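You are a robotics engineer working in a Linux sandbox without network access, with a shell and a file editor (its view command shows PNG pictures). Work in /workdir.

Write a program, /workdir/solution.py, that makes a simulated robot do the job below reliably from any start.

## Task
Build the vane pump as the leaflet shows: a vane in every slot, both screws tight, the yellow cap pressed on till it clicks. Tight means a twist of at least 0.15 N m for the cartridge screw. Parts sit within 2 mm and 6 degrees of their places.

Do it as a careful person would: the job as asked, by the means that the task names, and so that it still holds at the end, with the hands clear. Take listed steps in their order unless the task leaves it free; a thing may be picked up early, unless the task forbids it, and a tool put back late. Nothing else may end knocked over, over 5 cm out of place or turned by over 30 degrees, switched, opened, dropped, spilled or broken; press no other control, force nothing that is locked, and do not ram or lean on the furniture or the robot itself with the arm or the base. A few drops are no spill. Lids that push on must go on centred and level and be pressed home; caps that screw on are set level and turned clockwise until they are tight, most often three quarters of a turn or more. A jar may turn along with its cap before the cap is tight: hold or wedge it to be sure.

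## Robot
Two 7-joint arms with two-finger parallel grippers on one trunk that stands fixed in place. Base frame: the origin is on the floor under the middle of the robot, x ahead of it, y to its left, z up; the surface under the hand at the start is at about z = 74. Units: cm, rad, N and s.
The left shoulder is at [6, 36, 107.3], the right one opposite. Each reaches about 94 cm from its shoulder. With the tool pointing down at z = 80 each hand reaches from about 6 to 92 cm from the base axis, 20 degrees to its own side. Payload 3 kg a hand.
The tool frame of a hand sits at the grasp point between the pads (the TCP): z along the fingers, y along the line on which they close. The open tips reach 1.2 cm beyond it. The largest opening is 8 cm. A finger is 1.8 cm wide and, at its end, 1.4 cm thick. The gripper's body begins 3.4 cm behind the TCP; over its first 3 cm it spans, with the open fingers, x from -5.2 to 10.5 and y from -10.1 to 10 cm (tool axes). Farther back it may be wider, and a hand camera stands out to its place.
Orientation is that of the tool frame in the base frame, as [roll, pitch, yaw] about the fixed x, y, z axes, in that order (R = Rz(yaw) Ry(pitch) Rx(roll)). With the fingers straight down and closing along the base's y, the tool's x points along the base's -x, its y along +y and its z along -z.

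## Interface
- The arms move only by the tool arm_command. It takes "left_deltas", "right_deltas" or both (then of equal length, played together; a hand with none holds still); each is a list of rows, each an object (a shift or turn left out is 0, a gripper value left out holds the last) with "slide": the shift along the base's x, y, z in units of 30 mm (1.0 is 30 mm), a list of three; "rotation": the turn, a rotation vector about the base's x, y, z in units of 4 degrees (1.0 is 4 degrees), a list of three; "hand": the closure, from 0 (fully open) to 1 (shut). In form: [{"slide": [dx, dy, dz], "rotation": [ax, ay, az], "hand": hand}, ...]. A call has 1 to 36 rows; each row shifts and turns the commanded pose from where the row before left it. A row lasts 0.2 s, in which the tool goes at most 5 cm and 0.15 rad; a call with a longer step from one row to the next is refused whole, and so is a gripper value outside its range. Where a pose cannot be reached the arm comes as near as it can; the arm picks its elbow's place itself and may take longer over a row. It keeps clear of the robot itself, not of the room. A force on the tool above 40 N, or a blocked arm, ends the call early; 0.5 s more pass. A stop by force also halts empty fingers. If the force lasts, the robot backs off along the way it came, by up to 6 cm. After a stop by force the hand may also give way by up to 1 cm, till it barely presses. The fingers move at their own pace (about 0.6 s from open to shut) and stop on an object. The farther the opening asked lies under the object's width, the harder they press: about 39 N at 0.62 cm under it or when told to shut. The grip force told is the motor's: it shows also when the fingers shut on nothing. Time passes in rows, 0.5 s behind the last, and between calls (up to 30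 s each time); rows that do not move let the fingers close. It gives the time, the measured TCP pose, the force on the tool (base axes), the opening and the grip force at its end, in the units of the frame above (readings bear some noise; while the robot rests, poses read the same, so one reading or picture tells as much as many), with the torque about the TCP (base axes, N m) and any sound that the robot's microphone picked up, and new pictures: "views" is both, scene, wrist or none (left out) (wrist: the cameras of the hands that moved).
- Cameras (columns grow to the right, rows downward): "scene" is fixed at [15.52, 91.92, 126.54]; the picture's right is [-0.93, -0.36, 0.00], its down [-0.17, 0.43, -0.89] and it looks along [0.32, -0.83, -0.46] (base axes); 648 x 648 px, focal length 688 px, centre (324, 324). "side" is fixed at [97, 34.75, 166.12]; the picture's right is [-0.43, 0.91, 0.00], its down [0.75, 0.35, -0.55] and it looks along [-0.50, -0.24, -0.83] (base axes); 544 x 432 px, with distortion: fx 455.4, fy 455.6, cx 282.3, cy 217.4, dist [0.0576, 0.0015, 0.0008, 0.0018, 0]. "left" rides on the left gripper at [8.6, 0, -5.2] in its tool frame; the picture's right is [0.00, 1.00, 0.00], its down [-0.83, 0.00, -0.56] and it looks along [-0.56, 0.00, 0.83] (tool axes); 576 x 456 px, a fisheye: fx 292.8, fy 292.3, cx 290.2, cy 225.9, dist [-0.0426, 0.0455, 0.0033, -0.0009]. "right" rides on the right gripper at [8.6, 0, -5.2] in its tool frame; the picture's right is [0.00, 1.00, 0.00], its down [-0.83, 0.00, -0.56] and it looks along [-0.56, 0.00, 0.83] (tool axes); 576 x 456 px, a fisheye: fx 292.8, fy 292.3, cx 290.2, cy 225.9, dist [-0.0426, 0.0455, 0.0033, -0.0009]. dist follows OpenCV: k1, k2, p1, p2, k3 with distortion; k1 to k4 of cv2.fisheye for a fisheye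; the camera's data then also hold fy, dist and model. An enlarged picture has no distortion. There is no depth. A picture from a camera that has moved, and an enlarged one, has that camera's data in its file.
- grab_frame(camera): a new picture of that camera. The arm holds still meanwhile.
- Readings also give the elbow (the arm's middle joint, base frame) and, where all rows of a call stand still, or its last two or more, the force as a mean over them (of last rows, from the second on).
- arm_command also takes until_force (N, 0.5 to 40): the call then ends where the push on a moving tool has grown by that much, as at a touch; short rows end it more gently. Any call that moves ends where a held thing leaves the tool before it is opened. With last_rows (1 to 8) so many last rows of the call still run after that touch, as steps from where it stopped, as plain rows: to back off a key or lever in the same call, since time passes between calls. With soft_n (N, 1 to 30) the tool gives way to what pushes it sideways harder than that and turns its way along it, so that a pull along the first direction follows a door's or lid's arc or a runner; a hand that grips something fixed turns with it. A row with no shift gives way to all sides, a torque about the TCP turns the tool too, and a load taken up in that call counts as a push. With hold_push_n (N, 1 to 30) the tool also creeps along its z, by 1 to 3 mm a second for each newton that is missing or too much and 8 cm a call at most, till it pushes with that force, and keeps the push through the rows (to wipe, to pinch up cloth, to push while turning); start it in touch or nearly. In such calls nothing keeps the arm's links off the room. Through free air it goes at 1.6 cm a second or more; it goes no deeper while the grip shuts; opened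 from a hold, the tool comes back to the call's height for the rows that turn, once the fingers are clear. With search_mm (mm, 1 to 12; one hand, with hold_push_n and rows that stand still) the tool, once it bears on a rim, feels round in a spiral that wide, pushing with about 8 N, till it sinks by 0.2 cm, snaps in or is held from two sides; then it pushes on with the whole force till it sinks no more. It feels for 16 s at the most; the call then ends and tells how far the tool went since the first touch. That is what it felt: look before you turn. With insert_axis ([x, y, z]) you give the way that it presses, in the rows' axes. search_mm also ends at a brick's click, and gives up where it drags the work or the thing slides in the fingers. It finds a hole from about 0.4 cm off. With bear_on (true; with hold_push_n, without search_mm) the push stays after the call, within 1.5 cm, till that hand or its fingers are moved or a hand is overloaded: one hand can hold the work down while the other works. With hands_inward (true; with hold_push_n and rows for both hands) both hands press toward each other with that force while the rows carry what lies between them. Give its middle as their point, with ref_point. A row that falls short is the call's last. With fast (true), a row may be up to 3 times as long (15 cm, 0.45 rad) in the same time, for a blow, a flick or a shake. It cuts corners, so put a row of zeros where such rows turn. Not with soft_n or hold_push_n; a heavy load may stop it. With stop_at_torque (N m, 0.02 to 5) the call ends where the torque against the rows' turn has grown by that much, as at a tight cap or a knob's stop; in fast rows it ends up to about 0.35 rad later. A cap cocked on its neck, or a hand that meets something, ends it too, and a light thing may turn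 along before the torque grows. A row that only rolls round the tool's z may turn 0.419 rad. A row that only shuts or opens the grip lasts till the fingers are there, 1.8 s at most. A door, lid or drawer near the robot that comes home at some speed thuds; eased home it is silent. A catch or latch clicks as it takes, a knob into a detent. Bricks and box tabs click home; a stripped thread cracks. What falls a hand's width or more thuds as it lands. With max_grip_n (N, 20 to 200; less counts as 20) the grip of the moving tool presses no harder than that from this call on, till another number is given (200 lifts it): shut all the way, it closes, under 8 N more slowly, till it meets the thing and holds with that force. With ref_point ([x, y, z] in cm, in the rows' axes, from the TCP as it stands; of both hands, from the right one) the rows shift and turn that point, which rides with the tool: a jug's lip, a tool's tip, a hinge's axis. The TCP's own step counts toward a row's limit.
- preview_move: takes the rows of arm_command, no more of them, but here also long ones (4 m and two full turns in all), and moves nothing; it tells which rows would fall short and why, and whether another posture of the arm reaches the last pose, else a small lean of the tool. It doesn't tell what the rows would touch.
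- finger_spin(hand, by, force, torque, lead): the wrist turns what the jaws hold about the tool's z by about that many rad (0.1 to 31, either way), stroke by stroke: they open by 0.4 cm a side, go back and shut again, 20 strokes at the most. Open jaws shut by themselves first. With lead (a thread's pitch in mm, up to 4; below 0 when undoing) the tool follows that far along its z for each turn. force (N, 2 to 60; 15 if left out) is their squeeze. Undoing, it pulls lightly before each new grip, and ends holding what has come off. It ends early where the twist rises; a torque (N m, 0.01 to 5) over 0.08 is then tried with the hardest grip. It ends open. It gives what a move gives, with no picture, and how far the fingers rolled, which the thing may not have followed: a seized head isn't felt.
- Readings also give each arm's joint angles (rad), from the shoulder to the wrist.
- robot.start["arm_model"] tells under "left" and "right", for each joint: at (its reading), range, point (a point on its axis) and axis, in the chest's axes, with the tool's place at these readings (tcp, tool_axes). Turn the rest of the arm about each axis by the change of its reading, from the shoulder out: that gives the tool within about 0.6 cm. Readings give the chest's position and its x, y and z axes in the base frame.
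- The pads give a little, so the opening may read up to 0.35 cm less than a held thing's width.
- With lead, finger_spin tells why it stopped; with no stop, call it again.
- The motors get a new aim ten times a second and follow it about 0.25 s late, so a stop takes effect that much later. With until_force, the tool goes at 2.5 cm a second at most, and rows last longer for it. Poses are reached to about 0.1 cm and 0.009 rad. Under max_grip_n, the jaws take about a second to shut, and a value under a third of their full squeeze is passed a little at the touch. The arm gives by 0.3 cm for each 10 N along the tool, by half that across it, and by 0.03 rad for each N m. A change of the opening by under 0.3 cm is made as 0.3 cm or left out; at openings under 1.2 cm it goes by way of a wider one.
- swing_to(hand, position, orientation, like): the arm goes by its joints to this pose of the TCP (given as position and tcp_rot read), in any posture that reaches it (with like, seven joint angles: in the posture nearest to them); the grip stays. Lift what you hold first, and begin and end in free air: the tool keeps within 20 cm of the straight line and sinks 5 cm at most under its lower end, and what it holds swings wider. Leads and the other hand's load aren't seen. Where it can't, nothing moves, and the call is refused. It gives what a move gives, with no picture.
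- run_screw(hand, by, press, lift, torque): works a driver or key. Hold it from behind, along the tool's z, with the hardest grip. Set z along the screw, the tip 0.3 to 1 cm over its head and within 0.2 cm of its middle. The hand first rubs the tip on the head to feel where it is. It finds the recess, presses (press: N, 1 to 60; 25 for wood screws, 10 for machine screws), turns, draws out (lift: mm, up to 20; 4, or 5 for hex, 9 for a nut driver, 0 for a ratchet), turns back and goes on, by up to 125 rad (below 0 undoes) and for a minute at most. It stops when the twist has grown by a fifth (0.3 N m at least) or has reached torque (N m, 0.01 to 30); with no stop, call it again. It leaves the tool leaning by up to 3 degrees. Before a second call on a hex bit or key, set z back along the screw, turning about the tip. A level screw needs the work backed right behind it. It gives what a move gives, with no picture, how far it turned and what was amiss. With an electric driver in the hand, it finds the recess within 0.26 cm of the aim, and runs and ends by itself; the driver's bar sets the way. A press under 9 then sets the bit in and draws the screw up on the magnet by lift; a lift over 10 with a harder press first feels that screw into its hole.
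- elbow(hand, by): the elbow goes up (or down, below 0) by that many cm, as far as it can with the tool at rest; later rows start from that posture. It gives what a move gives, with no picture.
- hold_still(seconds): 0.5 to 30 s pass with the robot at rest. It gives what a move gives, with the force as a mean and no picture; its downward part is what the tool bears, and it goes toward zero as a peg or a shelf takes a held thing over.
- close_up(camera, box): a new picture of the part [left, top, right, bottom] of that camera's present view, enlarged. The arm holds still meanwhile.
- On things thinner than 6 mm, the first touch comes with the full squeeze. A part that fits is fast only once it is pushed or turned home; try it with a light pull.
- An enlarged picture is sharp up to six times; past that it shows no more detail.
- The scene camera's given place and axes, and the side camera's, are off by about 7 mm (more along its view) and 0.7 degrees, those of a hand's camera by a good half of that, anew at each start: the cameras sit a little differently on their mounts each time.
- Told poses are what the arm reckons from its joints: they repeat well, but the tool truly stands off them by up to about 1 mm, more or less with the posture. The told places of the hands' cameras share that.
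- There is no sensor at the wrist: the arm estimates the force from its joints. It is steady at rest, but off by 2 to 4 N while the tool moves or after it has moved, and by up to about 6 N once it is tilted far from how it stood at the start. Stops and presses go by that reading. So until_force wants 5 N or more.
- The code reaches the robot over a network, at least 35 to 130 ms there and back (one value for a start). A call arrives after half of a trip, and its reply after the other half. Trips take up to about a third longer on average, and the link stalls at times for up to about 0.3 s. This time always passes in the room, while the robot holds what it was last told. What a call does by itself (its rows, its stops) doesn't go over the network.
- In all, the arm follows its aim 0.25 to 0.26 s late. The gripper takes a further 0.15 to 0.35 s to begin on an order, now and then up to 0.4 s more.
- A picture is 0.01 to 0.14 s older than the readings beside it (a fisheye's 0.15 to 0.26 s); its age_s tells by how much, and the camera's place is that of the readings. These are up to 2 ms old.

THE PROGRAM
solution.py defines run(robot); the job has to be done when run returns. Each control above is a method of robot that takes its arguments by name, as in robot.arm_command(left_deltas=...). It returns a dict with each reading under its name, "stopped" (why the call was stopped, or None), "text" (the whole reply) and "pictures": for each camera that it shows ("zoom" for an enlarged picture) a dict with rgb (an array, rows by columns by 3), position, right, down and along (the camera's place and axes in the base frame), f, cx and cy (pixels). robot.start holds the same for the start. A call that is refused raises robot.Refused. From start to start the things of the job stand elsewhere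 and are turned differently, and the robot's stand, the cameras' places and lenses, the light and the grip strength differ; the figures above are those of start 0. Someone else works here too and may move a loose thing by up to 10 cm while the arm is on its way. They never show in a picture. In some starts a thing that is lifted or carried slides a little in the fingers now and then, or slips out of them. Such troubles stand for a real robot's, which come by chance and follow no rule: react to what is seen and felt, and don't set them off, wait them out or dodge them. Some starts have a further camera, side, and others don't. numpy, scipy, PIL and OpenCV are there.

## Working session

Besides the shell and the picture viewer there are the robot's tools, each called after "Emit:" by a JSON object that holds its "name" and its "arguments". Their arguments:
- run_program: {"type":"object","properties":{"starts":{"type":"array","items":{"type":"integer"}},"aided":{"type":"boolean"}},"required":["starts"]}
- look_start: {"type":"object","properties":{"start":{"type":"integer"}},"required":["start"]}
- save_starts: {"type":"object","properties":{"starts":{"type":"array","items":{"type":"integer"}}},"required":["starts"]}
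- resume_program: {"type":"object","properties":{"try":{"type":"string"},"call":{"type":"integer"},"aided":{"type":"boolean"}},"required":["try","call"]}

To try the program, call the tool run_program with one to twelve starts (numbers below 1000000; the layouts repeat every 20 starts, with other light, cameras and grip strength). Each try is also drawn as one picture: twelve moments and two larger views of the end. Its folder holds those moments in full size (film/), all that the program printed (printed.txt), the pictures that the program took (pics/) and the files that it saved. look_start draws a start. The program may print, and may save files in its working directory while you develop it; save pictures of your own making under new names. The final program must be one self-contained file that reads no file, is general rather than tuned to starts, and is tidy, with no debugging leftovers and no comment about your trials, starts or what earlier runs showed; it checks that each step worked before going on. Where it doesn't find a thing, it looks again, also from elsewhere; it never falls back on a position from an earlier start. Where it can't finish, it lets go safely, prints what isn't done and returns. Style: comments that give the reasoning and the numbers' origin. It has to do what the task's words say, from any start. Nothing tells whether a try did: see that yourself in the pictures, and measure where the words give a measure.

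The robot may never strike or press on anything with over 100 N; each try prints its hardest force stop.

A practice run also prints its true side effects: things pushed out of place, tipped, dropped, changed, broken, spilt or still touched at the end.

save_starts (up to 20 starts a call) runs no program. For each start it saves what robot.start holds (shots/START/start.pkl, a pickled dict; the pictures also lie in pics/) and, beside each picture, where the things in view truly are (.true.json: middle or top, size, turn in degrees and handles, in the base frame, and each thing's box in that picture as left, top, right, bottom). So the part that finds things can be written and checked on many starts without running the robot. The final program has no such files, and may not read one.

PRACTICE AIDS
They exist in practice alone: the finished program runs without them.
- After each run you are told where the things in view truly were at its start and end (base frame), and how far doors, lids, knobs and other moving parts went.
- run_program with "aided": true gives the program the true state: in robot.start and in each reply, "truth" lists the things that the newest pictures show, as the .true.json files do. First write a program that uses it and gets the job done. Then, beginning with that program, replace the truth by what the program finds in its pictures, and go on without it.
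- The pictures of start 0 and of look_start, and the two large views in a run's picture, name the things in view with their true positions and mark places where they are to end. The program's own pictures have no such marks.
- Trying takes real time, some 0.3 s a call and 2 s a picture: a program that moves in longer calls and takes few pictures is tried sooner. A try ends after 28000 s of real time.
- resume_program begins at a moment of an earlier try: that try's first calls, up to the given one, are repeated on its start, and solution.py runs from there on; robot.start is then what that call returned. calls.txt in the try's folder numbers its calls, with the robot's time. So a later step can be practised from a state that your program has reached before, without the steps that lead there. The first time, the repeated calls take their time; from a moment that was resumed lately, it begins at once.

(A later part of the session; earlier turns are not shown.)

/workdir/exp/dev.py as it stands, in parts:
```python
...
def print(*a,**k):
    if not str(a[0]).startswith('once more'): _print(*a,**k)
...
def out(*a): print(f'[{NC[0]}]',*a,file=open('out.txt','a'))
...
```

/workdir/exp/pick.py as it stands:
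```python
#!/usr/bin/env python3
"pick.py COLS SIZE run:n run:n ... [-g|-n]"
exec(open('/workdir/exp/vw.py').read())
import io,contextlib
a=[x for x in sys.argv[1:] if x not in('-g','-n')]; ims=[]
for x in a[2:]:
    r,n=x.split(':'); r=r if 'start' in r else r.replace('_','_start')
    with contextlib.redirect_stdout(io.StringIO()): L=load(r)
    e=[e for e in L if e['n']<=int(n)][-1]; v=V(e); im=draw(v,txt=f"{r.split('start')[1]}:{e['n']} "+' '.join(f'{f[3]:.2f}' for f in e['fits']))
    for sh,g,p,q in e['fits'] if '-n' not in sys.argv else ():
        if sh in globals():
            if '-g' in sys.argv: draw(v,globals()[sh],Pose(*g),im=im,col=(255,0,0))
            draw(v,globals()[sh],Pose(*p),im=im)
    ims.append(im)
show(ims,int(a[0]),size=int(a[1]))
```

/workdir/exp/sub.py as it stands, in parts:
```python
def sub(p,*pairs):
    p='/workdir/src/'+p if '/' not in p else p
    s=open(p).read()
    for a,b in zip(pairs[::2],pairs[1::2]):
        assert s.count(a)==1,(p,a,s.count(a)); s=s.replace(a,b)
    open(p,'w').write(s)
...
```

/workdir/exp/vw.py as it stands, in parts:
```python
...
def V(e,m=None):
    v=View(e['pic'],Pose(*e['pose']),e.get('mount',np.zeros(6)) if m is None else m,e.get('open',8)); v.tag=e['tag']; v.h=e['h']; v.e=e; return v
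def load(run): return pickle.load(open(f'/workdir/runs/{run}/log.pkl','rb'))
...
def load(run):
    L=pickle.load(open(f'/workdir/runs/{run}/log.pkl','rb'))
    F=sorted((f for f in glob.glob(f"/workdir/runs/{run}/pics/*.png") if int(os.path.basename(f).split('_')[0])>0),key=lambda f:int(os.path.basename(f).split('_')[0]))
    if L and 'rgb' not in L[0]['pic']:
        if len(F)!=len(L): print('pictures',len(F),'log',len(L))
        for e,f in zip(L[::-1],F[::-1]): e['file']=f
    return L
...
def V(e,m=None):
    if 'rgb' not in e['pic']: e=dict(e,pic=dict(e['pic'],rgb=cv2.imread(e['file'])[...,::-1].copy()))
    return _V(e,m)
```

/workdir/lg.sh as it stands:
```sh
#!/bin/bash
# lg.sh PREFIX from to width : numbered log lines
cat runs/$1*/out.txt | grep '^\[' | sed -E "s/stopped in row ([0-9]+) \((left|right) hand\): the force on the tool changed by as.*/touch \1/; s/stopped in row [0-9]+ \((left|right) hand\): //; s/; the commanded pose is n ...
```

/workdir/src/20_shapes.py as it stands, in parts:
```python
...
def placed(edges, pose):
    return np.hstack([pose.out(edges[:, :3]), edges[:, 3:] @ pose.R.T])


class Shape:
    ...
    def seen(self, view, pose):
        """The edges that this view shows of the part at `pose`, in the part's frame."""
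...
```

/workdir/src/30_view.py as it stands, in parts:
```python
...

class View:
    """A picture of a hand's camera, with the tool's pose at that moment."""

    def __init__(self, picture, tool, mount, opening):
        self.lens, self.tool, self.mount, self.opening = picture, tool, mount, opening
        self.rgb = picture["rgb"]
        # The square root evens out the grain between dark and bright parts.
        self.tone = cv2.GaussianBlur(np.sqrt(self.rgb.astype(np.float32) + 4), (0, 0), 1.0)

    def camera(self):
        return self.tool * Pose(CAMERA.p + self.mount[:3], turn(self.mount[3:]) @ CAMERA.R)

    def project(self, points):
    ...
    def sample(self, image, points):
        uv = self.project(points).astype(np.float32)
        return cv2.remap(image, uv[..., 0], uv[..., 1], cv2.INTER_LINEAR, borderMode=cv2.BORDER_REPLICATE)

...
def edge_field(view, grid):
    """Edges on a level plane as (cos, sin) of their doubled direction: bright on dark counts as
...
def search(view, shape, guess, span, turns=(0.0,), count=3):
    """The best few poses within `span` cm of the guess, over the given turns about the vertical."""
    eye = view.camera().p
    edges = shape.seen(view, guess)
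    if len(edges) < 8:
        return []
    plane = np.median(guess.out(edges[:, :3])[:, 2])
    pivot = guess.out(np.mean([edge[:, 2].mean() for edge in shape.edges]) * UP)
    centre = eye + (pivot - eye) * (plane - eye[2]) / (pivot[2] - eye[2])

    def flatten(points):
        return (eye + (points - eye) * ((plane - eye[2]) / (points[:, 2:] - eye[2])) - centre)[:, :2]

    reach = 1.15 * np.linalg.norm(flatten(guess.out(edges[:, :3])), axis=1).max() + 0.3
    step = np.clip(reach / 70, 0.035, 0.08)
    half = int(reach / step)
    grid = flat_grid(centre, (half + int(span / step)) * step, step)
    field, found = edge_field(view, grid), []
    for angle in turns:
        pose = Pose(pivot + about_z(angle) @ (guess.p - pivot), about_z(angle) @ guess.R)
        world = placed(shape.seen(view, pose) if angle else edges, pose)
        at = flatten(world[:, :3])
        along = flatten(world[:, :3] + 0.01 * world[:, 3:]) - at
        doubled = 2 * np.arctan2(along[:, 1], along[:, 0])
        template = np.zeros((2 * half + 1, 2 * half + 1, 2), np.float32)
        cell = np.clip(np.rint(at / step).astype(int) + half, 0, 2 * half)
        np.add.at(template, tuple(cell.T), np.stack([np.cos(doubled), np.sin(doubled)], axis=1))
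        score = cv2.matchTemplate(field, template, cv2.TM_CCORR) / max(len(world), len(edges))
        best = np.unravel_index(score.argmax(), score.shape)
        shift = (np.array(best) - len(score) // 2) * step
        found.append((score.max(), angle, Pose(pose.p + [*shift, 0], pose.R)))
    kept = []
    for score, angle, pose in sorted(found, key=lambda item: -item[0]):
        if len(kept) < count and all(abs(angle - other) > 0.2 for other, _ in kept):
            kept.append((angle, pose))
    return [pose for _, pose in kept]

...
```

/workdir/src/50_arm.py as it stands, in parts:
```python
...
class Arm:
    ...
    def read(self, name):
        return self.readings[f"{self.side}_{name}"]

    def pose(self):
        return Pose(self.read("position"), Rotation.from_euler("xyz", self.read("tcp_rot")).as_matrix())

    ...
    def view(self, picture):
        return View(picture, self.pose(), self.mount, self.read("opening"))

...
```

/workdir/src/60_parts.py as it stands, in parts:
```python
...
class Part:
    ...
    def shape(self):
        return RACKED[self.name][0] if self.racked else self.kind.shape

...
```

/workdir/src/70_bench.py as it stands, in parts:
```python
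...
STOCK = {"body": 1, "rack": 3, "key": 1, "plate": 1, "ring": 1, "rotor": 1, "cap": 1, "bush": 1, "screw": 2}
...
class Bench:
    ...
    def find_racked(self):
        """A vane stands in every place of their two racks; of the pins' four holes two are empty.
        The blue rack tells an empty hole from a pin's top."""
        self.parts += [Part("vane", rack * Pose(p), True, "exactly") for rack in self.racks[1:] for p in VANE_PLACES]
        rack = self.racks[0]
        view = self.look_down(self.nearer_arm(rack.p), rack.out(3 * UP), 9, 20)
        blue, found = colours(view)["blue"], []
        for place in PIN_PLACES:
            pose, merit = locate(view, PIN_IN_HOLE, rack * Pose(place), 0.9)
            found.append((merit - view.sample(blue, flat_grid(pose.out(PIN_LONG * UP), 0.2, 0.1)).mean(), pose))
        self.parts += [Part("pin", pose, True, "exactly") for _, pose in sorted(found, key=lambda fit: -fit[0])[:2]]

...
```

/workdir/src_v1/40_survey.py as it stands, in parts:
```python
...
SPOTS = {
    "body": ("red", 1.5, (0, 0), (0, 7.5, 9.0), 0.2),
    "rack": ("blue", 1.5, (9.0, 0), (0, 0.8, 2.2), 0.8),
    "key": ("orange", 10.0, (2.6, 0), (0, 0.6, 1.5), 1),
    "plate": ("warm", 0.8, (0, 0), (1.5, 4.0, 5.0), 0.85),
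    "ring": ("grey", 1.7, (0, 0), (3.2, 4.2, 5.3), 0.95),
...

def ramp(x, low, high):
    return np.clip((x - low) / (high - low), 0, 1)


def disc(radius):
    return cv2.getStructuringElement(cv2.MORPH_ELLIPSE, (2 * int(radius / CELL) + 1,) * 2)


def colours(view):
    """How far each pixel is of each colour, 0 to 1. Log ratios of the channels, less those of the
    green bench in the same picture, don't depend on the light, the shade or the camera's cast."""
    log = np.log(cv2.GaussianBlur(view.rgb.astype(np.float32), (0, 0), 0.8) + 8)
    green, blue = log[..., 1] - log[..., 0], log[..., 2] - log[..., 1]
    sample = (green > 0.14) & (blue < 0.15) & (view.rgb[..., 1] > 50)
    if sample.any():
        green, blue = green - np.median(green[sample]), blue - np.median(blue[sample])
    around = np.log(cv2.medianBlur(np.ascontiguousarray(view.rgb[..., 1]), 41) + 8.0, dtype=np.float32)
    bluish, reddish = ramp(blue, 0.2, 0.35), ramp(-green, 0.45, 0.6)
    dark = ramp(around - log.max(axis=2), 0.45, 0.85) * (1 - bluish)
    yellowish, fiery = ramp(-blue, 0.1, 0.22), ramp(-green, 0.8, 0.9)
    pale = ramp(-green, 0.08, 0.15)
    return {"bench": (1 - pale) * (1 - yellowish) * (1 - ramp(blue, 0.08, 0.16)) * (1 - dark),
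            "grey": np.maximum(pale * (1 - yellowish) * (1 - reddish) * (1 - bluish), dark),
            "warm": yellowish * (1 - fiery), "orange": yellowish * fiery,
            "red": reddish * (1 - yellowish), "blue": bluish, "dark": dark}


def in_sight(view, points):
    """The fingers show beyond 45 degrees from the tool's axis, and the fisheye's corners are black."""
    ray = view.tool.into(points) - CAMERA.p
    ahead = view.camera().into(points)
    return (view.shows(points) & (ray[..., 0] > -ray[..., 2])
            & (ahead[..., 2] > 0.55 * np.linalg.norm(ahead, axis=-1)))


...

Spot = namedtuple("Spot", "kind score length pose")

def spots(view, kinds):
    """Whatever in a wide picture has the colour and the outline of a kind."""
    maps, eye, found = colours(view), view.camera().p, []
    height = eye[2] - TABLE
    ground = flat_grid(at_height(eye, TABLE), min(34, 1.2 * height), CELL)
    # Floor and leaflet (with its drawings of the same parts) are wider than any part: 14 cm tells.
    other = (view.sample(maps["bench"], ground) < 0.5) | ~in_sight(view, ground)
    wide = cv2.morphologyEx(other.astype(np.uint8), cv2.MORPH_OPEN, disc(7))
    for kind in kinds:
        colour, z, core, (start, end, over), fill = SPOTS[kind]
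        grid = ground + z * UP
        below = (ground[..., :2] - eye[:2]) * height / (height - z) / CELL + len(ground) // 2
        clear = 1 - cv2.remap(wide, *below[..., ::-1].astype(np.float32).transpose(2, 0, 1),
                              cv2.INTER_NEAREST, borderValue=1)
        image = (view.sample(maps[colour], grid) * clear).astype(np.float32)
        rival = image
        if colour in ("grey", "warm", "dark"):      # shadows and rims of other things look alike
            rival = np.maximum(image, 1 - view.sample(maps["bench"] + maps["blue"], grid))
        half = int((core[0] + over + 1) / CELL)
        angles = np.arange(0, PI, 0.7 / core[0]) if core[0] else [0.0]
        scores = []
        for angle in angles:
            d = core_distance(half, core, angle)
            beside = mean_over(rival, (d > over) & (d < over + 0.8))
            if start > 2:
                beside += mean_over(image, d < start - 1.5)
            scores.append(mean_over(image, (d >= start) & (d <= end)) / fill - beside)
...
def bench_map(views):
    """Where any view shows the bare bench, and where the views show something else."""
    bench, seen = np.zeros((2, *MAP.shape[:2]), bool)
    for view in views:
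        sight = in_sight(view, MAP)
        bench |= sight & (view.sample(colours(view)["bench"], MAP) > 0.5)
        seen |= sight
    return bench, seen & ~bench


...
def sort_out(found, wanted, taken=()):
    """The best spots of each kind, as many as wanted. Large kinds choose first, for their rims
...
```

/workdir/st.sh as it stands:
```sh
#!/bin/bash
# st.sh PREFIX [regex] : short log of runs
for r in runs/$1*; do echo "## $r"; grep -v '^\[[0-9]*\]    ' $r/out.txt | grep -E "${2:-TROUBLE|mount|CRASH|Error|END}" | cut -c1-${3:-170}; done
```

View /workdir/m1.png

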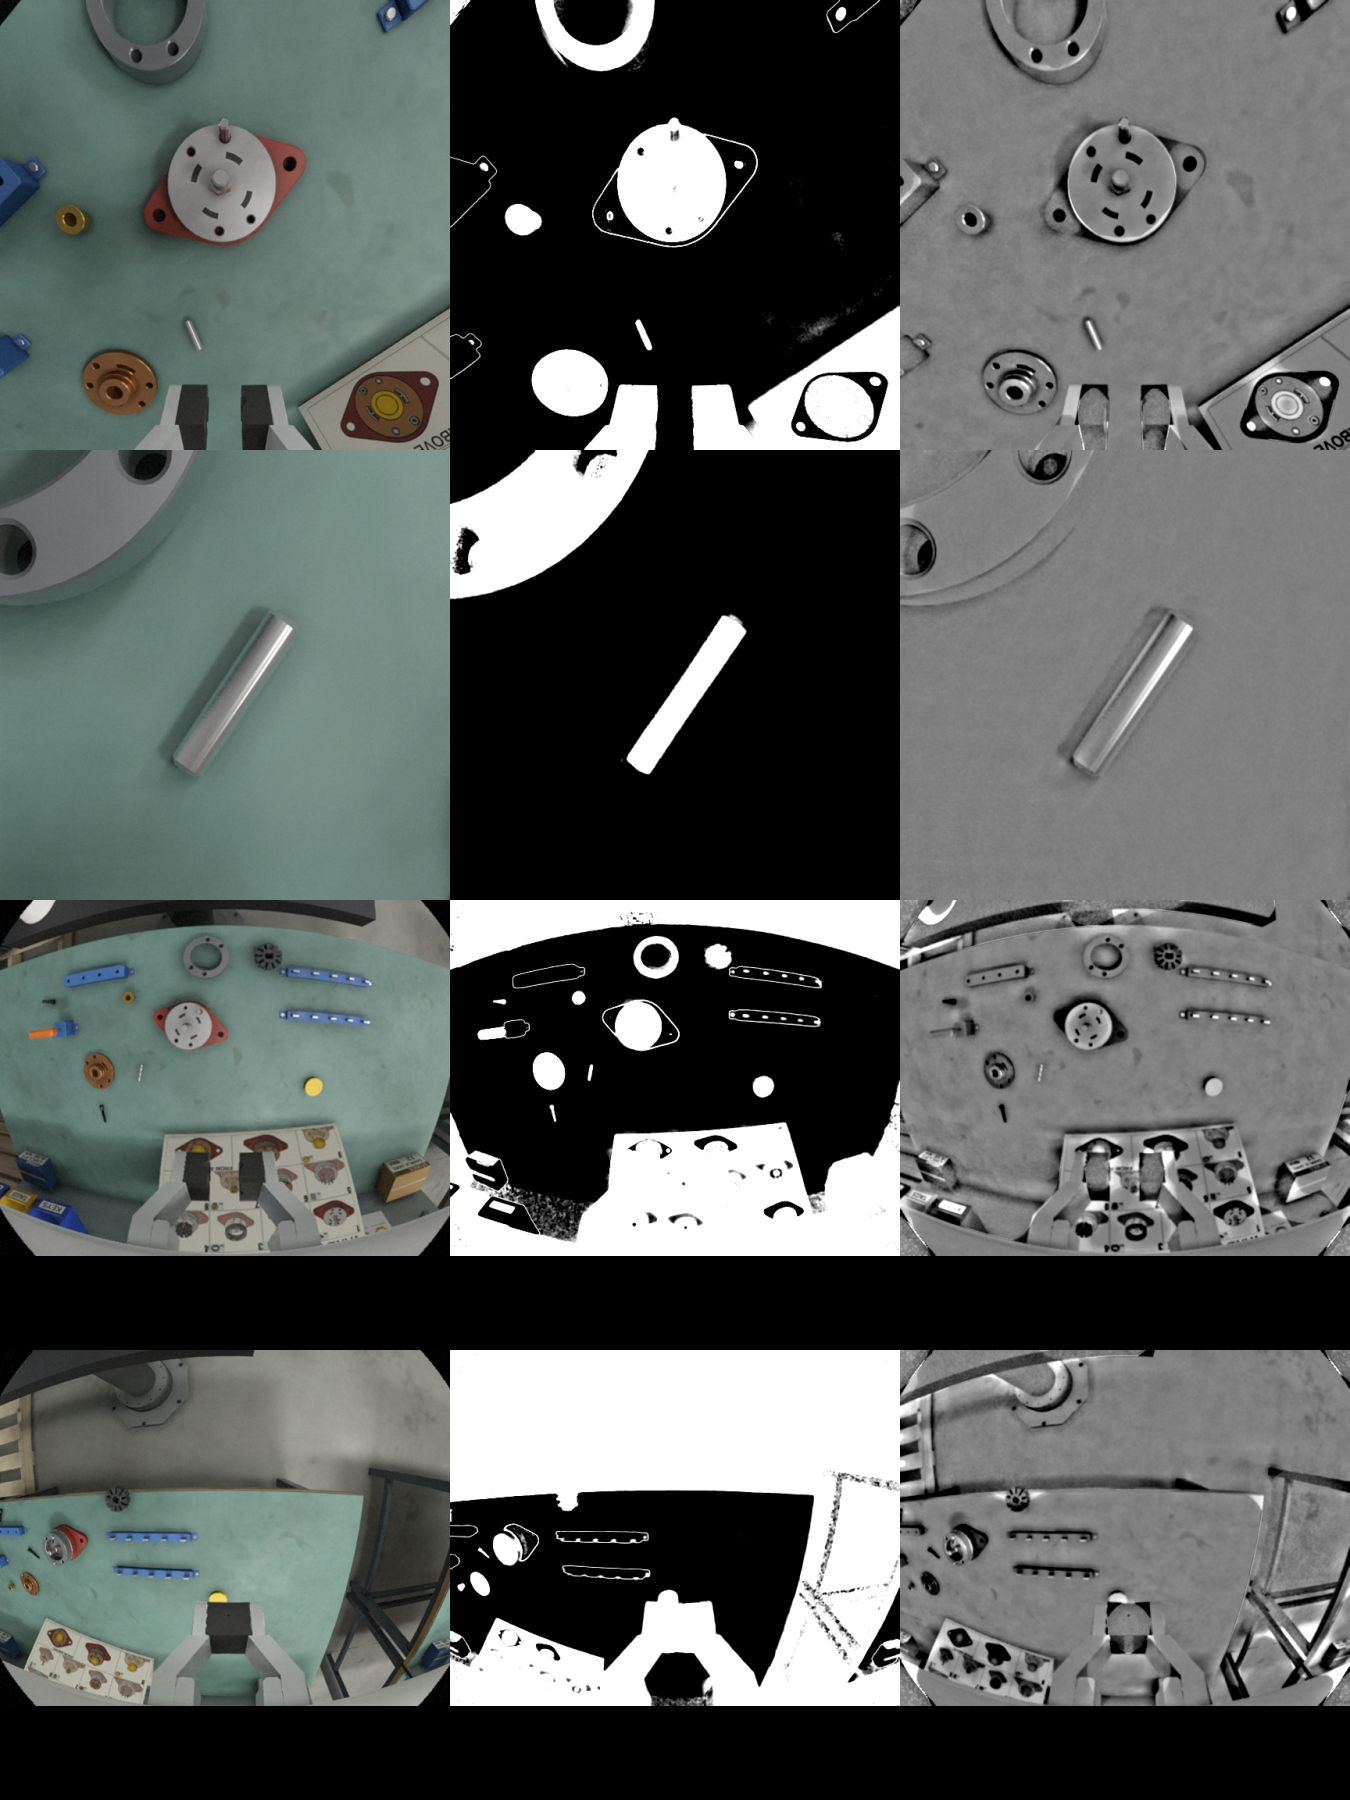

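```bash
cd /workdir && ./st.sh 028_start23 '===|TROUBLE|DROP|take|set_down|found|CRASH|seated' 120 | sed -n 12,60p; grep -E 'locate#.*(BODY|PUMP)' runs/028_start23/out.txt | awk '{n=substr($1,2)+0; if(n>79)print}' | cut -c1-75; ls exp; ls runs | tr '\n' ' '; python3 exp/pick.py 3 450 028_24:108 028_22:157 028_22:217
```

```text
[114]  take pin exactly right cost 6.0 yaw 0.84 tilt 0.75 w 0.74
[126]  set_down [ 38.88 -13.01  74.02] y2.9 l3.5 tilt -0.76
[134]  found pin exactly  [ 38.85 -13.04  74.  ] y2.8 l0.0
[134]  take pin exactly right cost 0.0 yaw 0.68 tilt 0.00 w 0.70
[157]  seated pin True
[157] === step 2 pin sim 247.6 real 251
[157]  take pin exactly right cost 1.0 yaw 0.62 tilt 0.00 w 0.70
[178]  seated pin True
[178] === step 3 ring sim 293.6 real 298
[181]  found ring exactly  [ 58.45 -33.59  74.  ] y26.6 l0.0
[181]  take ring exactly right cost 0.6 yaw 2.04 tilt 0.00 w 1.25
[194] DROP carry ring [46.07  1.97 86.41]
[194] TROUBLE dev drop
[233]  found ring exactly  [49.17 -5.22 74.  ] y-4.8 l0.0
[233]  take ring exactly left cost 3.0 yaw -0.08 tilt -0.20 w 1.60
[257]  seated ring True
[257] === step 4 rotor sim 409.6 real 401
[260]  found rotor exactly  [54.01 15.11 74.  ] y-3.6 l0.0
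[260]  take rotor exactly left cost 0.2 yaw 0.25 tilt 0.00 w 5.35
[272] DROP carry rotor [50.02  9.09 83.  ]
[272] TROUBLE dev drop
[282]  found rotor exactly  [54.05 15.09 74.  ] y-3.7 l0.0
[282]  take rotor exactly left cost 0.2 yaw 0.25 tilt 0.00 w 5.35
[308]  seated rotor True
[308] === step 5 vane sim 474.6 real 467
[308]  take vane exactly left cost 2.1 yaw -1.57 tilt 0.00 w 0.35
[320] DROP lift vane [32.99 17.71 81.07]
[320] TROUBLE the vane didn't come up
[324]  found vane exactly racked [33.01 17.7  74.5 ] y90.1 l0.0
[324]  take vane exactly left cost 2.6 yaw -1.57 tilt 0.00 w 0.35
[334] DROP lift vane [33.02 17.68 81.14]
[334] TROUBLE the vane didn't come up
[338]  found vane exactly racked [33.04 17.63 74.5 ] y89.9 l0.0
[338]  take vane exactly right cost 5.0 yaw 1.57 tilt 0.00 w 0.35
[365]  seated vane True
[365] === step 6 vane sim 562.6 real 538
[365]  take vane exactly left cost 2.1 yaw -1.57 tilt 0.00 w 0.35
[390]  seated vane True
[390] === END sim 600.1 real 571
[144]  locate#144 BODY [38.09  1.64 74.  ] y159.6 l0.1 d=[-0.1 -0.  -0. ] q
[157]  locate#157 BODY [37.86  1.61 73.99] y158.9 l0.1 d=[-0.23 -0.02 -0.01
[168]  locate#168 BODY [37.87  1.6  73.98] y158.9 l0.1 d=[ 0.01 -0.   -0.02
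[178]  locate#178 BODY [37.71  1.55 73.97] y159.5 l0.0 d=[-0.16 -0.05 -0.03
[248]  locate#248 BODY [37.81  1.55 73.94] y159.8 l0.1 d=[ 0.09  0.   -0.06
[257]  locate#257 PUMP_WITH_RING [37.82  1.55 73.99] y160.4 l0.3 d=[ 0.01 -
[295]  locate#295 PUMP_WITH_RING [37.79  1.52 73.98] y160.5 l0.6 d=[-0.03 -
[308]  locate#308 PUMP_WITH_ROTOR [37.79  1.66 74.01] y160.2 l0.1 d=[-0.01 
[352]  locate#352 PUMP_WITH_ROTOR [37.7   1.58 74.06] y159.9 l0.2 d=[-0.09 
[365]  locate#365 PUMP_WITH_ROTOR [37.68  1.59 74.04] y160.3 l0.1 d=[-0.02 
[378]  locate#378 PUMP_WITH_ROTOR [37.74  1.63 73.98] y160.4 l0.0 d=[ 0.06 
[390]  locate#390 PUMP_WITH_ROTOR [37.79  1.61 73.96] y160.5 l0.2 d=[ 0.05 
arm0.py
dev.py
drop.py
ml0.npy
o1.py
o2.py
o3.pkl
o3.py
o4.py
o5.py
off.py
pick.py
s1.py
s2.py
sub.py
t1.py
t10.py
t2.py
t3.py
t4.py
t5.py
t6.py
t7.py
t8.py
t9.py
vw.py
x1.py
x2.py
x3.py
x4.py
x5.py
x6.py
002_start0 003_start0 004_start0 005_start0 006_start0 007_start0 008_start0 009_start0 010_start0 010_start1 010_start2 010_start3 010_start4 010_start5 010_start6 010_start7 010_start8 010_start9 011_start0 012_start3 013_start3 014_start2 014_start3 014_start7 014_start9 015_start2 015_start3 015_start7 015_start9 016_start3 017_start3 018_start3 019_start3 020_start3 021_start3 022_start3 023_start10 023_start11 023_start12 023_start13 023_start14 023_start15 023_start16 023_start17 023_start18 023_start19 023_start20 023_start21 024_start15 025_start15 026_start0 027_start0 028_start22 028_start23 028_start24 028_start25 
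```

View /workdir/m1.png

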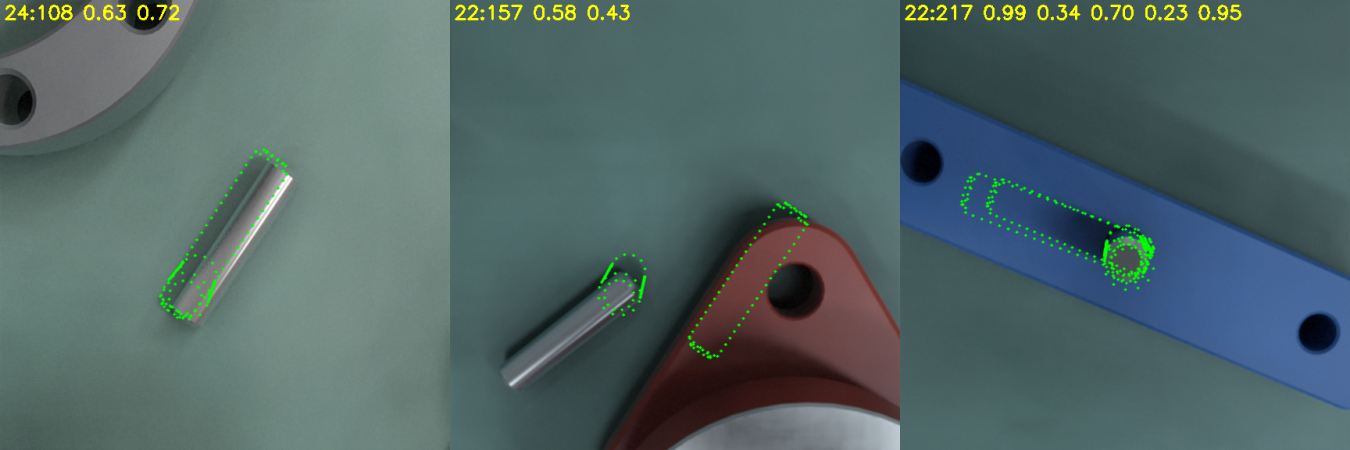

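```bash
cd /workdir && ./st.sh 028_start23 mount; ./lg.sh 028_start23 134 178 170 60
```

```text
## runs/028_start23
[51]  mount [ 0.38 -0.14 -0.11] [ 6. -7.  5.] [38.1   1.59 74.  ] y159.7 l0.0 0.014
[74]  mount [ 0.67 -0.18 -0.69] [-5.  1. -3.] [38.19  1.64 74.  ] y159.8 l0.0 0.015
[134] locate#134 PIN [ 38.85 -13.04 74. ] y2.8 l0.0 d=[-0.1 0.03 0. ] q=0.70
[134] guess#134 pin racked=False mid=[ 38.85 -13.04 75.9 ] lean=0 q=0.70 cover=0.75
[134] locate#134 PIN [ 39.41 -12.79 74.4 ] y-158.8 l90.0 d=[2.36 0.38 0. ] q=0.21
[134] guess#134 pin racked=False mid=[ 37.63 -13.48 74.4 ] lean=90 q=0.21 cover=0.17
[134] strays#134 [(39.0, -12.9)]
[134] found pin exactly [ 38.85 -13.04 74. ] y2.8 l0.0
[134] take pin exactly right cost 0.0 yaw 0.68 tilt 0.00 w 0.70
[135] r n5 t=214.2 p=[ 38.81 -12.97 83.99] e=[-0.04 0.07 -0.01] r=[-1 -1 3] F=[0.7, -0.9, -0.9] o=1.87
[137] locate#137 PIN [ 38.84 -13.05 74. ] y-2.9 l0.0 d=[-0.01 -0.01 0. ] q=1.00
[138] r n1 t=216.4 p=[ 38.82 -12.95 81.02] e=[-0.02 0.1 0.02] r=[ 5 -1 0] F=[0.0, 1.2, -1.7] o=1.87
[139] r n7 {uf8} t=218.4 p=[ 38.86 -13.01 77.47] e=[ 0.02 0.04 -0.03] r=[ 5 -1 2] F=[-1.0, 0.9, 1.1] o=1.87
[140] r n1 t=219.6 p=[ 38.87 -13.01 77.49] e=[ 0.03 0.04 -0.01] r=[ 5 -1 2] F=[-1.1, 1.0, 1.5] o=0.68
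[141] r n4 {uf25} t=221.8 p=[ 38.83 -13.02 81.5 ] e=[-0.01 0.03 0. ] r=[ 5 -1 2] F=[-1.1, -1.1, 0.0] o=0.68
[142] r n6 t=223.7 p=[36.38 -0.04 88. ] e=[0.04 0.09 0.03] r=[2 6 0] F=[0.7, -0.3, 3.2] o=0.68
[144] locate#144 BODY [38.09 1.64 74. ] y159.6 l0.1 d=[-0.1 -0. -0. ] q=0.96
[145] height#145 PIN rise=0.00 q=0.94
[146] r n3 t=226.4 p=[35.62 -0.82 87.97] e=[0.01 0.09 0. ] r=[3 2 3] F=[0.2, -0.1, 1.0] o=0.68
[147] r n13 {uf8} t=229.6 p=[35.63 -0.88 81.53] e=[0.02 0.03 0.06] r=[4 1 3] F=[-1.7, 2.1, 0.5] o=0.68
[148] r n1 t=230.4 p=[35.63 -0.87 81.41] e=[ 0.02 0.04 -0.06] r=[4 1 3] F=[-1.1, 1.5, 0.1] o=0.68
[149] r n1 t=231.2 p=[35.6 -0.97 81.52] e=[-0.01 -0.06 0.05] r=[-3 5 -5] F=[-1.2, 1.1, -1.4] o=0.68
[150] r n1 t=232.0 p=[35.63 -0.87 81.51] e=[0.02 0.04 0.04] r=[-8 -3 3] F=[-1.9, 0.6, -1.3] o=0.68
[151] r n7 {uf8} t=233.5 p=[35.58 -0.87 80.88] e=[-0.03 0.04 1.06] r=[-8 -3 3] F=[0.5, -0.7, -1.1] o=0.68 STOP touch 5
[152] r n3 {'hold_push_n': 10, 'search_mm': 4, 'insert_axis': [0, 0, -1]} t=242.5 p=[35.29 -0.98 79.86] e=[-0.29 -0.11 -1.02] r=[ 2 -5 -5] F=[-3.2, -1.2, 0.9] o=0.71 STOP
[153] r n1 t=243.7 p=[35.41 -1.04 79.86] e=[ 0.12 -0.06 0. ] r=[0 0 0] F=[-1.0, -1.7, 0.1] o=1.22
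[154] r n5 t=245.3 p=[35.35 -1.02 85.88] e=[ 0.08 -0.04 0.02] r=[ 2 -1 0] F=[-1.4, -0.7, -0.8] o=1.22
[155] r n3 t=246.5 p=[37.22 0.37 87.53] e=[ 0.06 -0.09 0.03] r=[ -1 -10 0] F=[0.5, -0.6, -0.5] o=1.22
[157] locate#157 BODY [37.86 1.61 73.99] y158.9 l0.1 d=[-0.23 -0.02 -0.01] q=0.95
[157] height#157 PIN_IN_HOLE rise=0.05 q=0.84
[157] seated pin True
[157] === step 2 pin sim 247.6 real 251
[157] take pin exactly right cost 1.0 yaw 0.62 tilt 0.00 w 0.70
[158] r n8 t=250.7 p=[ 32.06 -22.82 84.62] e=[ 0.06 -0.04 0.02] r=[ 2 -5 -2] F=[0.7, -2.0, 1.9] o=1.9
[160] locate#160 PIN_IN_HOLE [ 31.96 -22.78 74.6 ] y89.6 l0.0 d=[-0.04 0. 0. ] q=0.94
[161] r n1 t=252.8 p=[ 32.07 -22.82 81.63] e=[ 0.11 -0.04 0.03] r=[ 0 -3 -2] F=[-0.5, 1.0, 0.0] o=1.9
[162] r n7 {uf8} t=255.1 p=[ 32.05 -22.85 78.11] e=[ 0.09 -0.07 0.01] r=[ 0 -3 -4] F=[1.5, 0.3, 1.6] o=1.9
[163] r n1 t=255.9 p=[ 31.96 -22.82 78.11] e=[ 0. -0.04 0.01] r=[ 0 -3 -2] F=[1.1, -0.6, 1.6] o=1.9
[164] r n1 t=257.1 p=[ 31.95 -22.8 78.11] e=[-0.01 -0.02 0.01] r=[ 0 -3 -2] F=[0.4, -0.2, 1.0] o=0.71
[165] r n4 {uf25} t=259.3 p=[ 31.99 -22.79 82.16] e=[ 0.03 -0.01 0.06] r=[ 0 -3 -2] F=[-0.6, 0.8, -0.9] o=0.71
[166] r n10 t=261.9 p=[41.03 4.92 88.05] e=[0.01 0.01 0.04] r=[-5 0 -1] F=[0.4, 0.4, 0.2] o=0.71
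[168] locate#168 BODY [37.87 1.6 73.98] y158.9 l0.1 d=[ 0.01 -0. -0.02] q=0.95
[169] height#169 PIN rise=0.00 q=0.94
[170] r n3 t=264.7 p=[40.41 4.08 87.98] e=[ 0.01 -0.04 -0.03] r=[-1 -1 1] F=[-1.3, 1.0, -0.8] o=0.71
[171] r n13 {uf8} t=267.9 p=[40.43 4.11 81.51] e=[ 0.03 -0.01 0. ] r=[-1 -1 1] F=[-1.5, 0.5, 0.7] o=0.71
[172] r n7 {uf8} t=269.4 p=[40.49 4.09 80.98] e=[ 0.09 -0.03 1.12] r=[ 0 0 -1] F=[0.0, 0.3, 1.0] o=0.71 STOP touch 4
[173] r n3 {'hold_push_n': 10, 'search_mm': 4, 'insert_axis': [0, 0, -1]} t=287.2 p=[40.25 4.21 79.72] e=[-0.24 0.12 -1.26] r=[ -7 -1 -19] F=[-1.3, -8.1, 9.3] o=0.71 >>['
[174] r n1 t=289.3 p=[40.26 4.21 79.73] e=[0.01 0. 0.01] r=[0 0 0] F=[0.3, -0.4, 0.4] o=1.22
[175] r n5 t=290.9 p=[40.11 4.39 85.41] e=[-0.13 0.16 -0.31] r=[ 3 -3 0] F=[0.2, -1.7, -1.1] o=1.22
[176] r n4 t=292.4 p=[36.93 0.52 87.48] e=[ 0.03 0.07 -0.02] r=[ 5 1 -2] F=[-0.6, -0.5, 1.1] o=1.22
[178] locate#178 BODY [37.71 1.55 73.97] y159.5 l0.0 d=[-0.16 -0.05 -0.03] q=0.93
[178] height#178 PIN_IN_HOLE rise=-0.00 q=0.85
[178] seated pin True
[178] === step 3 ring sim 293.6 real 298
```

```bash
cd /workdir && for r in runs/028* runs/023*; do awk -v r=$r '/=== step/{k=$5} /search_mm/{c[k]++} END{s=""; for(x in c) s=s" "x":"c[x]; print r,s}' $r/out.txt; done; grep -n "until_force" src_v1/*.py | cut -c1-170; cat exp/off.py | head -30; sed -n 1,40p exp/o1.py
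```

```text
runs/028_start22 
runs/028_start23  rotor:1 pin:2
runs/028_start24 
runs/028_start25  pin:1
runs/023_start10 
runs/023_start11  fit:2
runs/023_start12 
runs/023_start13  fit:2
runs/023_start14 
runs/023_start15  fit:2
runs/023_start16  fit:2
runs/023_start17 
runs/023_start18  fit:2
runs/023_start19  fit:4
runs/023_start20 
runs/023_start21 
src_v1/80_job.py:101:        if not arm.move(tool, step=0.5, until_force=TOUCH):
src_v1/80_job.py:151:            if arm.move(tool.raised(step.entry + 0.4), step=0.5, until_force=TOUCH):
src_v1/80_job.py:153:                arm.move(tool.raised(lift - 0.15 * (lift == 0)), step=0.25, until_force=TOUCH)
src_v1/80_job.py:167:        arm.move(tool.raised(-0.1), step=0.4, until_force=TOUCH)
src_v1/80_job.py:203:        arm.move(tool.raised(-1.5), step=0.25, until_force=force)
src_v1/80_job.py:239:        arm.move(tool.raised(-0.1), step=0.3, until_force=TOUCH)
import sys,pickle,zlib,base64,os
exec(open('/workdir/exp/vw.py').read())
_src=open('/workdir/exp/dev.py').read()
exec(_src[_src.index('def pk(x)'):_src.index('def run(robot)')]); NC=[0]
class R0: start={}
def state(run,i):
    b=pickle.load(open(f'/workdir/runs/{run}/states.pkl','rb'))[i]
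    return restore(R0(),base64.b64encode(b))[0]
def plot(job,extra=(),f='/workdir/m1.png',S=8):
    im=np.full((70*S,130*S,3),255,np.uint8); u=lambda p:(int((65-p[1])*S),int((90-p[0])*S))
    for x,y,r,t in job.posts(): cv2.circle(im,u((x,y)),int(r*S),(120,120,120),1)
    for p in extra: cv2.circle(im,u(p),2,(0,0,255),-1)
    cv2.imwrite(f,im)
exec(open('/workdir/exp/vw.py').read())
x,y=np.meshgrid(np.arange(100,12,-.25),np.arange(68,-68,-.25),indexing='ij'); X=np.stack([x,y,0*x+74.5],-1)
ims=[]
for s in range(10):
    Vs=[V(e) for e in pickle.load(open(f'runs/010_start{s}/log.pkl','rb'))]
    if s==0: show([v.rgb for v in Vs],4,'m2.png')
    S=np.array([v.samp(X) for v in Vs]); D=np.array([np.hypot(x-v.cam()[0][0]-4,y-v.cam()[0][1])+1e3*(v.proj(X)[...,1]>295)+1e3*(S[i].sum(-1)==0) for i,v in enumerate(Vs)])
    k=D.argmin(0); ims.append(np.take_along_axis(S,k[None,...,None],0)[0])
show(ims[:9],3)
```

```bash
cd /workdir && cat exp/sub.py && cat > /tmp/e.py <<'E'
exec(open('/workdir/exp/sub.py').read())
sub('30_view.py','''        self.tone = cv2.GaussianBlur(np.sqrt(self.rgb.astype(np.float32) + 4), (0, 0), 1.0)
''','''        self.tone = cv2.GaussianBlur(np.sqrt(self.rgb.astype(np.float32) + 4), (0, 0), 1.0)
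        self.colours = colours(self.rgb)
        # What is neither bench, rack nor pump body. Bare steel mirrors their colours in places.
        self.stuff = 1 - self.colours["bench"] - self.colours["blue"] - self.colours["red"]
''',
'''    """The best few poses within `span` cm of the guess, over the given turns about the vertical."""
''','''    """The best few poses within `span` cm of the guess, over the given turns about the vertical.
    Edges alone would take a shadow and a highlight for a pin, so its colour counts as well."""
''',
'''    reach = 1.15 * np.linalg.norm(flatten(guess.out(edges[:, :3])), axis=1).max() + 0.3''','''    reach = 1.15 * np.linalg.norm(flatten(guess.out(edges[:, :3])), axis=1).max() + 0.4''',
'''    field, found = edge_field(view, grid), []
''','''    field, found = np.dstack([edge_field(view, grid), view.sample(view.stuff, grid)]), []
''',
'''        template = np.zeros((2 * half + 1, 2 * half + 1, 2), np.float32)
        cell = np.clip(np.rint(at / step).astype(int) + half, 0, 2 * half)
        np.add.at(template, tuple(cell.T), np.stack([np.cos(doubled), np.sin(doubled)], axis=1))
        score = cv2.matchTemplate(field, template, cv2.TM_CCORR) / max(len(world), len(edges))
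''','''        cell = np.clip(np.rint(at / step).astype(np.int32) + half, 0, 2 * half)
        lines, inside = np.zeros((2 * half + 1, 2 * half + 1, 2)), np.zeros((2 * half + 1, 2 * half + 1))
        np.add.at(lines, tuple(cell.T), np.stack([np.cos(doubled), np.sin(doubled)], axis=1))
        cv2.fillConvexPoly(inside, cv2.convexHull(cell[:, ::-1].copy()), 1)
        border = cv2.dilate(inside, np.ones((9, 9))) - inside
        template = np.dstack([lines / max(len(world), len(edges)), (inside / inside.sum() - border / border.sum()) / 2])
        score = cv2.matchTemplate(field, template.astype(np.float32), cv2.TM_CCORR)
''',
'''        world = placed(shape.seen(view, pose) if angle else edges, pose)
''','''        world = placed(shape.seen(view, pose) if angle else edges, pose)
        if len(world) < 8:
            continue
''')
s=open('/workdir/src/40_survey.py').read()
a=s.index('def ramp('); b=s.index('def disc('); c=s.index('def colours('); d=s.index('def in_sight(')
ramp,col=s[a:b],s[c:d].replace('colours(view)','colours(rgb)').replace('view.rgb','rgb')
open('/workdir/src/40_survey.py','w').write(s[:a]+s[b:c]+s[d:])
sub('30_view.py','class View:',ramp+col+'class View:')
sub('40_survey.py','''    maps, eye, found = colours(view), view.camera().p, []''','''    maps, eye, found = view.colours, view.camera().p, []''',
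'''colours(view)["bench"]''','''view.colours["bench"]''',
'''    # Floor and leaflet (with its drawings of the same parts) are wider than any part: 14 cm tells.
    other = (view.sample(maps["bench"], ground) < 0.5) | ~in_sight(view, ground)
    wide = cv2.morphologyEx(other.astype(np.uint8), cv2.MORPH_OPEN, disc(7))
''','''    wide = off_the_bench(view, ground)
''',
'''Spot = namedtuple(''','''def off_the_bench(view, ground):
    """Floor and leaflet (with its drawings of the same parts) are wider than any part: 14 cm tells."""
    other = (view.sample(view.colours["bench"], ground) < 0.5) | ~in_sight(view, ground)
    return cv2.morphologyEx(other.astype(np.uint8), cv2.MORPH_OPEN, disc(7))


Spot = namedtuple(''',
'''            rival = np.maximum(image, 1 - view.sample(maps["bench"] + maps["blue"], grid))
''','''            rival = np.maximum(image, (1 - view.sample(maps["bench"] + maps["blue"], grid)) * (0.3 + 0.7 * clear))
''')
sub('70_bench.py','colours(view)["blue"]','view.colours["blue"]')
E
python3 /tmp/e.py && cat > exp/o6.py <<'E'
# survey on all logged survey rounds: score of true parts vs best false ones
exec(open('/workdir/exp/vw.py').read())
import json,io,contextlib
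runs=sys.argv[1:]
for r in runs:
    st=int(r.split('start')[1])%20
    T=[t for f in glob.glob(f'/workdir/shots/{st}/pics/*.true.json') for t in (lambda j: j['things'] if isinstance(j,dict) else j)(json.load(open(f)))]
    with contextlib.redirect_stdout(io.StringIO()): L=load(r)
    vs=[V(e) for e in L[:8]]
    S=[s for v in vs for s in spots(v,SPOTS)]
    ch=sort_out(S,STOCK); more=sort_out(S,{k:n+1 for k,n in STOCK.items()})
    P=np.array([t.get('middle',t.get('top'))[:2] for t in T])
    miss=lambda s: np.linalg.norm(P-s.pose.p[:2],axis=1).min()
    print(r[:3],st,len(ch),'low:',' '.join(f"{s.kind}{s.score:.2f}" for s in ch if s.score<.75),'| off:',' '.join(f"{s.kind}{miss(s):.1f}" for s in ch if miss(s)>2.5 and s.kind not in('rack','body')),'| extra:',' '.join(f"{s.kind}{s.score:.2f}" for s in more if not any(s is c for c in ch)))
E
timeout 550 python3 -u exp/o6.py 028_start2{2,3,4,5} 010_start{0..9} 023_start{10..21}
```

```text
def sub(p,*pairs):
    p='/workdir/src/'+p if '/' not in p else p
    s=open(p).read()
    for a,b in zip(pairs[::2],pairs[1::2]):
        assert s.count(a)==1,(p,a,s.count(a)); s=s.replace(a,b)
    open(p,'w').write(s)
def between(p,a,b,new):
    p='/workdir/src/'+p if '/' not in p else p
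    s=open(p).read(); i=s.index(a); j=s.index(b,i+1) if b else len(s); open(p,'w').write(s[:i]+new+s[j:])Traceback (most recent call last):
  File "/workdir/exp/o6.py", line 12, in <module>
    P=np.array([t.get('middle',t.get('top'))[:2] for t in T])
                ~~~~~~~~~~~~~~~~~~~~~~~~~~~~^^^^
TypeError: 'NoneType' object is not subscriptable
```

```bash
cd /workdir && python3 -c "
import json,glob
j=json.load(open(glob.glob('shots/5/pics/*.true.json')[0])); print(str(j)[:500])"; sed -i "s/P=np.array(\[t.get('middle',t.get('top'))\[:2\] for t in T\])/P=np.array([next(v for k,v in t.items() if k.startswith(('middle','top')))[:2] for t in T])/" exp/o6.py; timeout 550 python3 -u exp/o6.py 028_start2{2,3,4,5} 010_start{0..9} 023_start{10..21}
```

```text
{'time_s': 0.0, 'things': [{'name': 'vane pump body', 'centre': [60.2, 1.1, 77.9], 'size': [15.6, 9.8, 7.8], 'yaw': 99.0, 'tilt': 0, 'foot_top_z': [74.0, 81.8], 'box': [298, 244, 370, 292]}, {'name': 'locating pin', 'centre': [57.0, -18.4, 76.5], 'size': [0.8, 0.8, 3.8], 'yaw': -90.0, 'tilt': 0, 'foot_top_z': [74.6, 78.4], 'box': [411, 325, 418, 330]}, {'name': 'locating pin', 'centre': [57.0, -22.8, 76.5], 'size': [0.8, 0.8, 3.8], 'yaw': -90.0, 'tilt': 0, 'foot_top_z': [74.6, 78.4], 'box': [432Traceback (most recent call last):
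  File "/workdir/exp/o6.py", line 12, in <module>
    P=np.array([next(v for k,v in t.items() if k.startswith(('middle','top')))[:2] for t in T])
                ~~~~^^^^^^^^^^^^^^^^^^^^^^^^^^^^^^^^^^^^^^^^^^^^^^^^^^^^^^^^^^
StopIteration
```

```bash
cd /workdir && sed -i "s/startswith(('middle','top'))/startswith(('centre','top'))/" exp/o6.py; timeout 550 python3 -u exp/o6.py 028_start2{2,3,4,5} 010_start{0..9} 023_start{10..21}
```

```text
028 2 12 low:  | off: key15.2 cap8.0 bush19.8 screw10.9 screw9.6 | extra: key0.94 rotor0.56 cap0.65 bush0.45
028 3 12 low:  | off: key15.2 cap10.3 bush10.8 screw8.0 screw11.1 | extra: key0.55 rotor0.44 cap0.66 bush0.59 screw0.80
028 4 12 low:  | off: key13.6 cap15.7 bush6.3 screw10.9 screw17.6 | extra: key0.42 rotor0.44 cap0.63 bush0.50
028 5 12 low: rotor0.65 | off: key13.3 cap9.9 bush11.1 screw6.8 screw8.6 | extra: key0.54 cap0.52 bush0.41
010 0 12 low: screw0.68 | off: key15.5 cap11.4 bush11.8 screw15.1 screw7.2 | extra: key0.98 rotor0.50 cap0.71 bush0.31
010 1 11 low: body0.68 | off: key15.8 cap10.5 bush13.3 screw9.1 screw21.7 | extra: key1.00 cap0.63
010 2 12 low:  | off: key15.9 cap7.5 bush19.3 screw11.3 screw9.3 | extra: key0.95 rotor0.50 cap0.65 bush0.63
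010 3 12 low:  | off: key15.6 cap9.9 bush9.7 screw8.2 screw10.9 | extra: rack0.38 key0.93 rotor0.46 cap0.70 bush0.46
010 4 12 low:  | off: key12.2 cap15.3 bush7.2 screw17.6 screw11.2 | extra: key0.97 rotor0.55 cap0.64 bush0.56 bush0.54
010 5 9 low: bush0.51 | off: key14.3 bush8.3 screw7.4 screw7.8 | extra: key0.48
010 6 12 low:  | off: key15.6 cap17.4 bush6.8 screw15.7 screw9.0 | extra: key0.95 rotor0.40 cap0.67 bush0.35
010 7 12 low:  | off: key15.8 cap11.4 bush19.1 screw9.4 screw4.1 | extra: key0.97 rotor0.49 cap0.69
010 8 12 low:  | off: key15.9 cap9.6 bush10.2 screw16.2 screw9.9 | extra: key0.91 rotor0.38 cap0.69
010 9 11 low: body0.45 cap0.64 bush0.67 | off: key15.5 cap11.3 screw11.4 screw15.9 | extra: rotor0.41 cap0.54 bush0.58 bush0.53 screw0.43
023 10 12 low: screw0.56 | off: key13.6 cap13.3 bush12.3 screw9.5 screw7.1 | extra: key0.64 rotor0.45 cap0.60 bush0.39
023 11 12 low:  | off: key15.4 cap9.5 bush16.0 screw17.5 screw16.4 | extra: key0.91 rotor0.60 cap0.62
023 12 12 low:  | off: key15.2 cap9.0 bush17.2 screw8.0 screw9.3 | extra: key0.61 cap0.51 bush0.45
023 13 12 low:  | off: key14.6 cap10.2 bush14.5 screw23.3 screw28.4 | extra: key0.47 rotor0.49 cap0.67 bush0.52
023 14 12 low:  | off: key15.7 cap14.7 bush15.0 screw8.6 screw12.4 | extra: key0.87 rotor0.58 cap0.61 bush0.75 bush0.55
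023 15 12 low:  | off: key15.8 cap16.0 bush11.0 screw14.3 screw10.1 | extra: rotor0.54 cap0.62 bush0.37 screw0.37
023 16 12 low: key0.68 | off: key14.7 cap15.0 bush16.5 screw11.7 screw11.0 | extra: rotor0.56 cap0.55 bush0.72
023 17 12 low:  | off: key12.1 cap8.1 bush11.2 screw20.8 screw7.7 | extra: key0.84 rotor0.49 cap0.66
023 18 12 low:  | off: key12.6 cap8.3 bush25.3 screw11.1 screw6.9 | extra: key0.85 rotor0.43 cap0.58
023 19 12 low:  | off: key14.4 cap4.2 bush13.9 screw13.3 screw21.5 | extra: key0.90 cap0.66
023 0 12 low: screw0.68 | off: key15.8 cap11.6 bush11.9 screw15.1 screw6.7 | extra: key0.97 rotor0.52 cap0.66 bush0.54 bush0.33
023 1 12 low:  | off: key16.0 cap10.9 bush13.3 screw9.7 screw22.0 | extra: key0.94 rotor0.57 cap0.59 screw0.48
```

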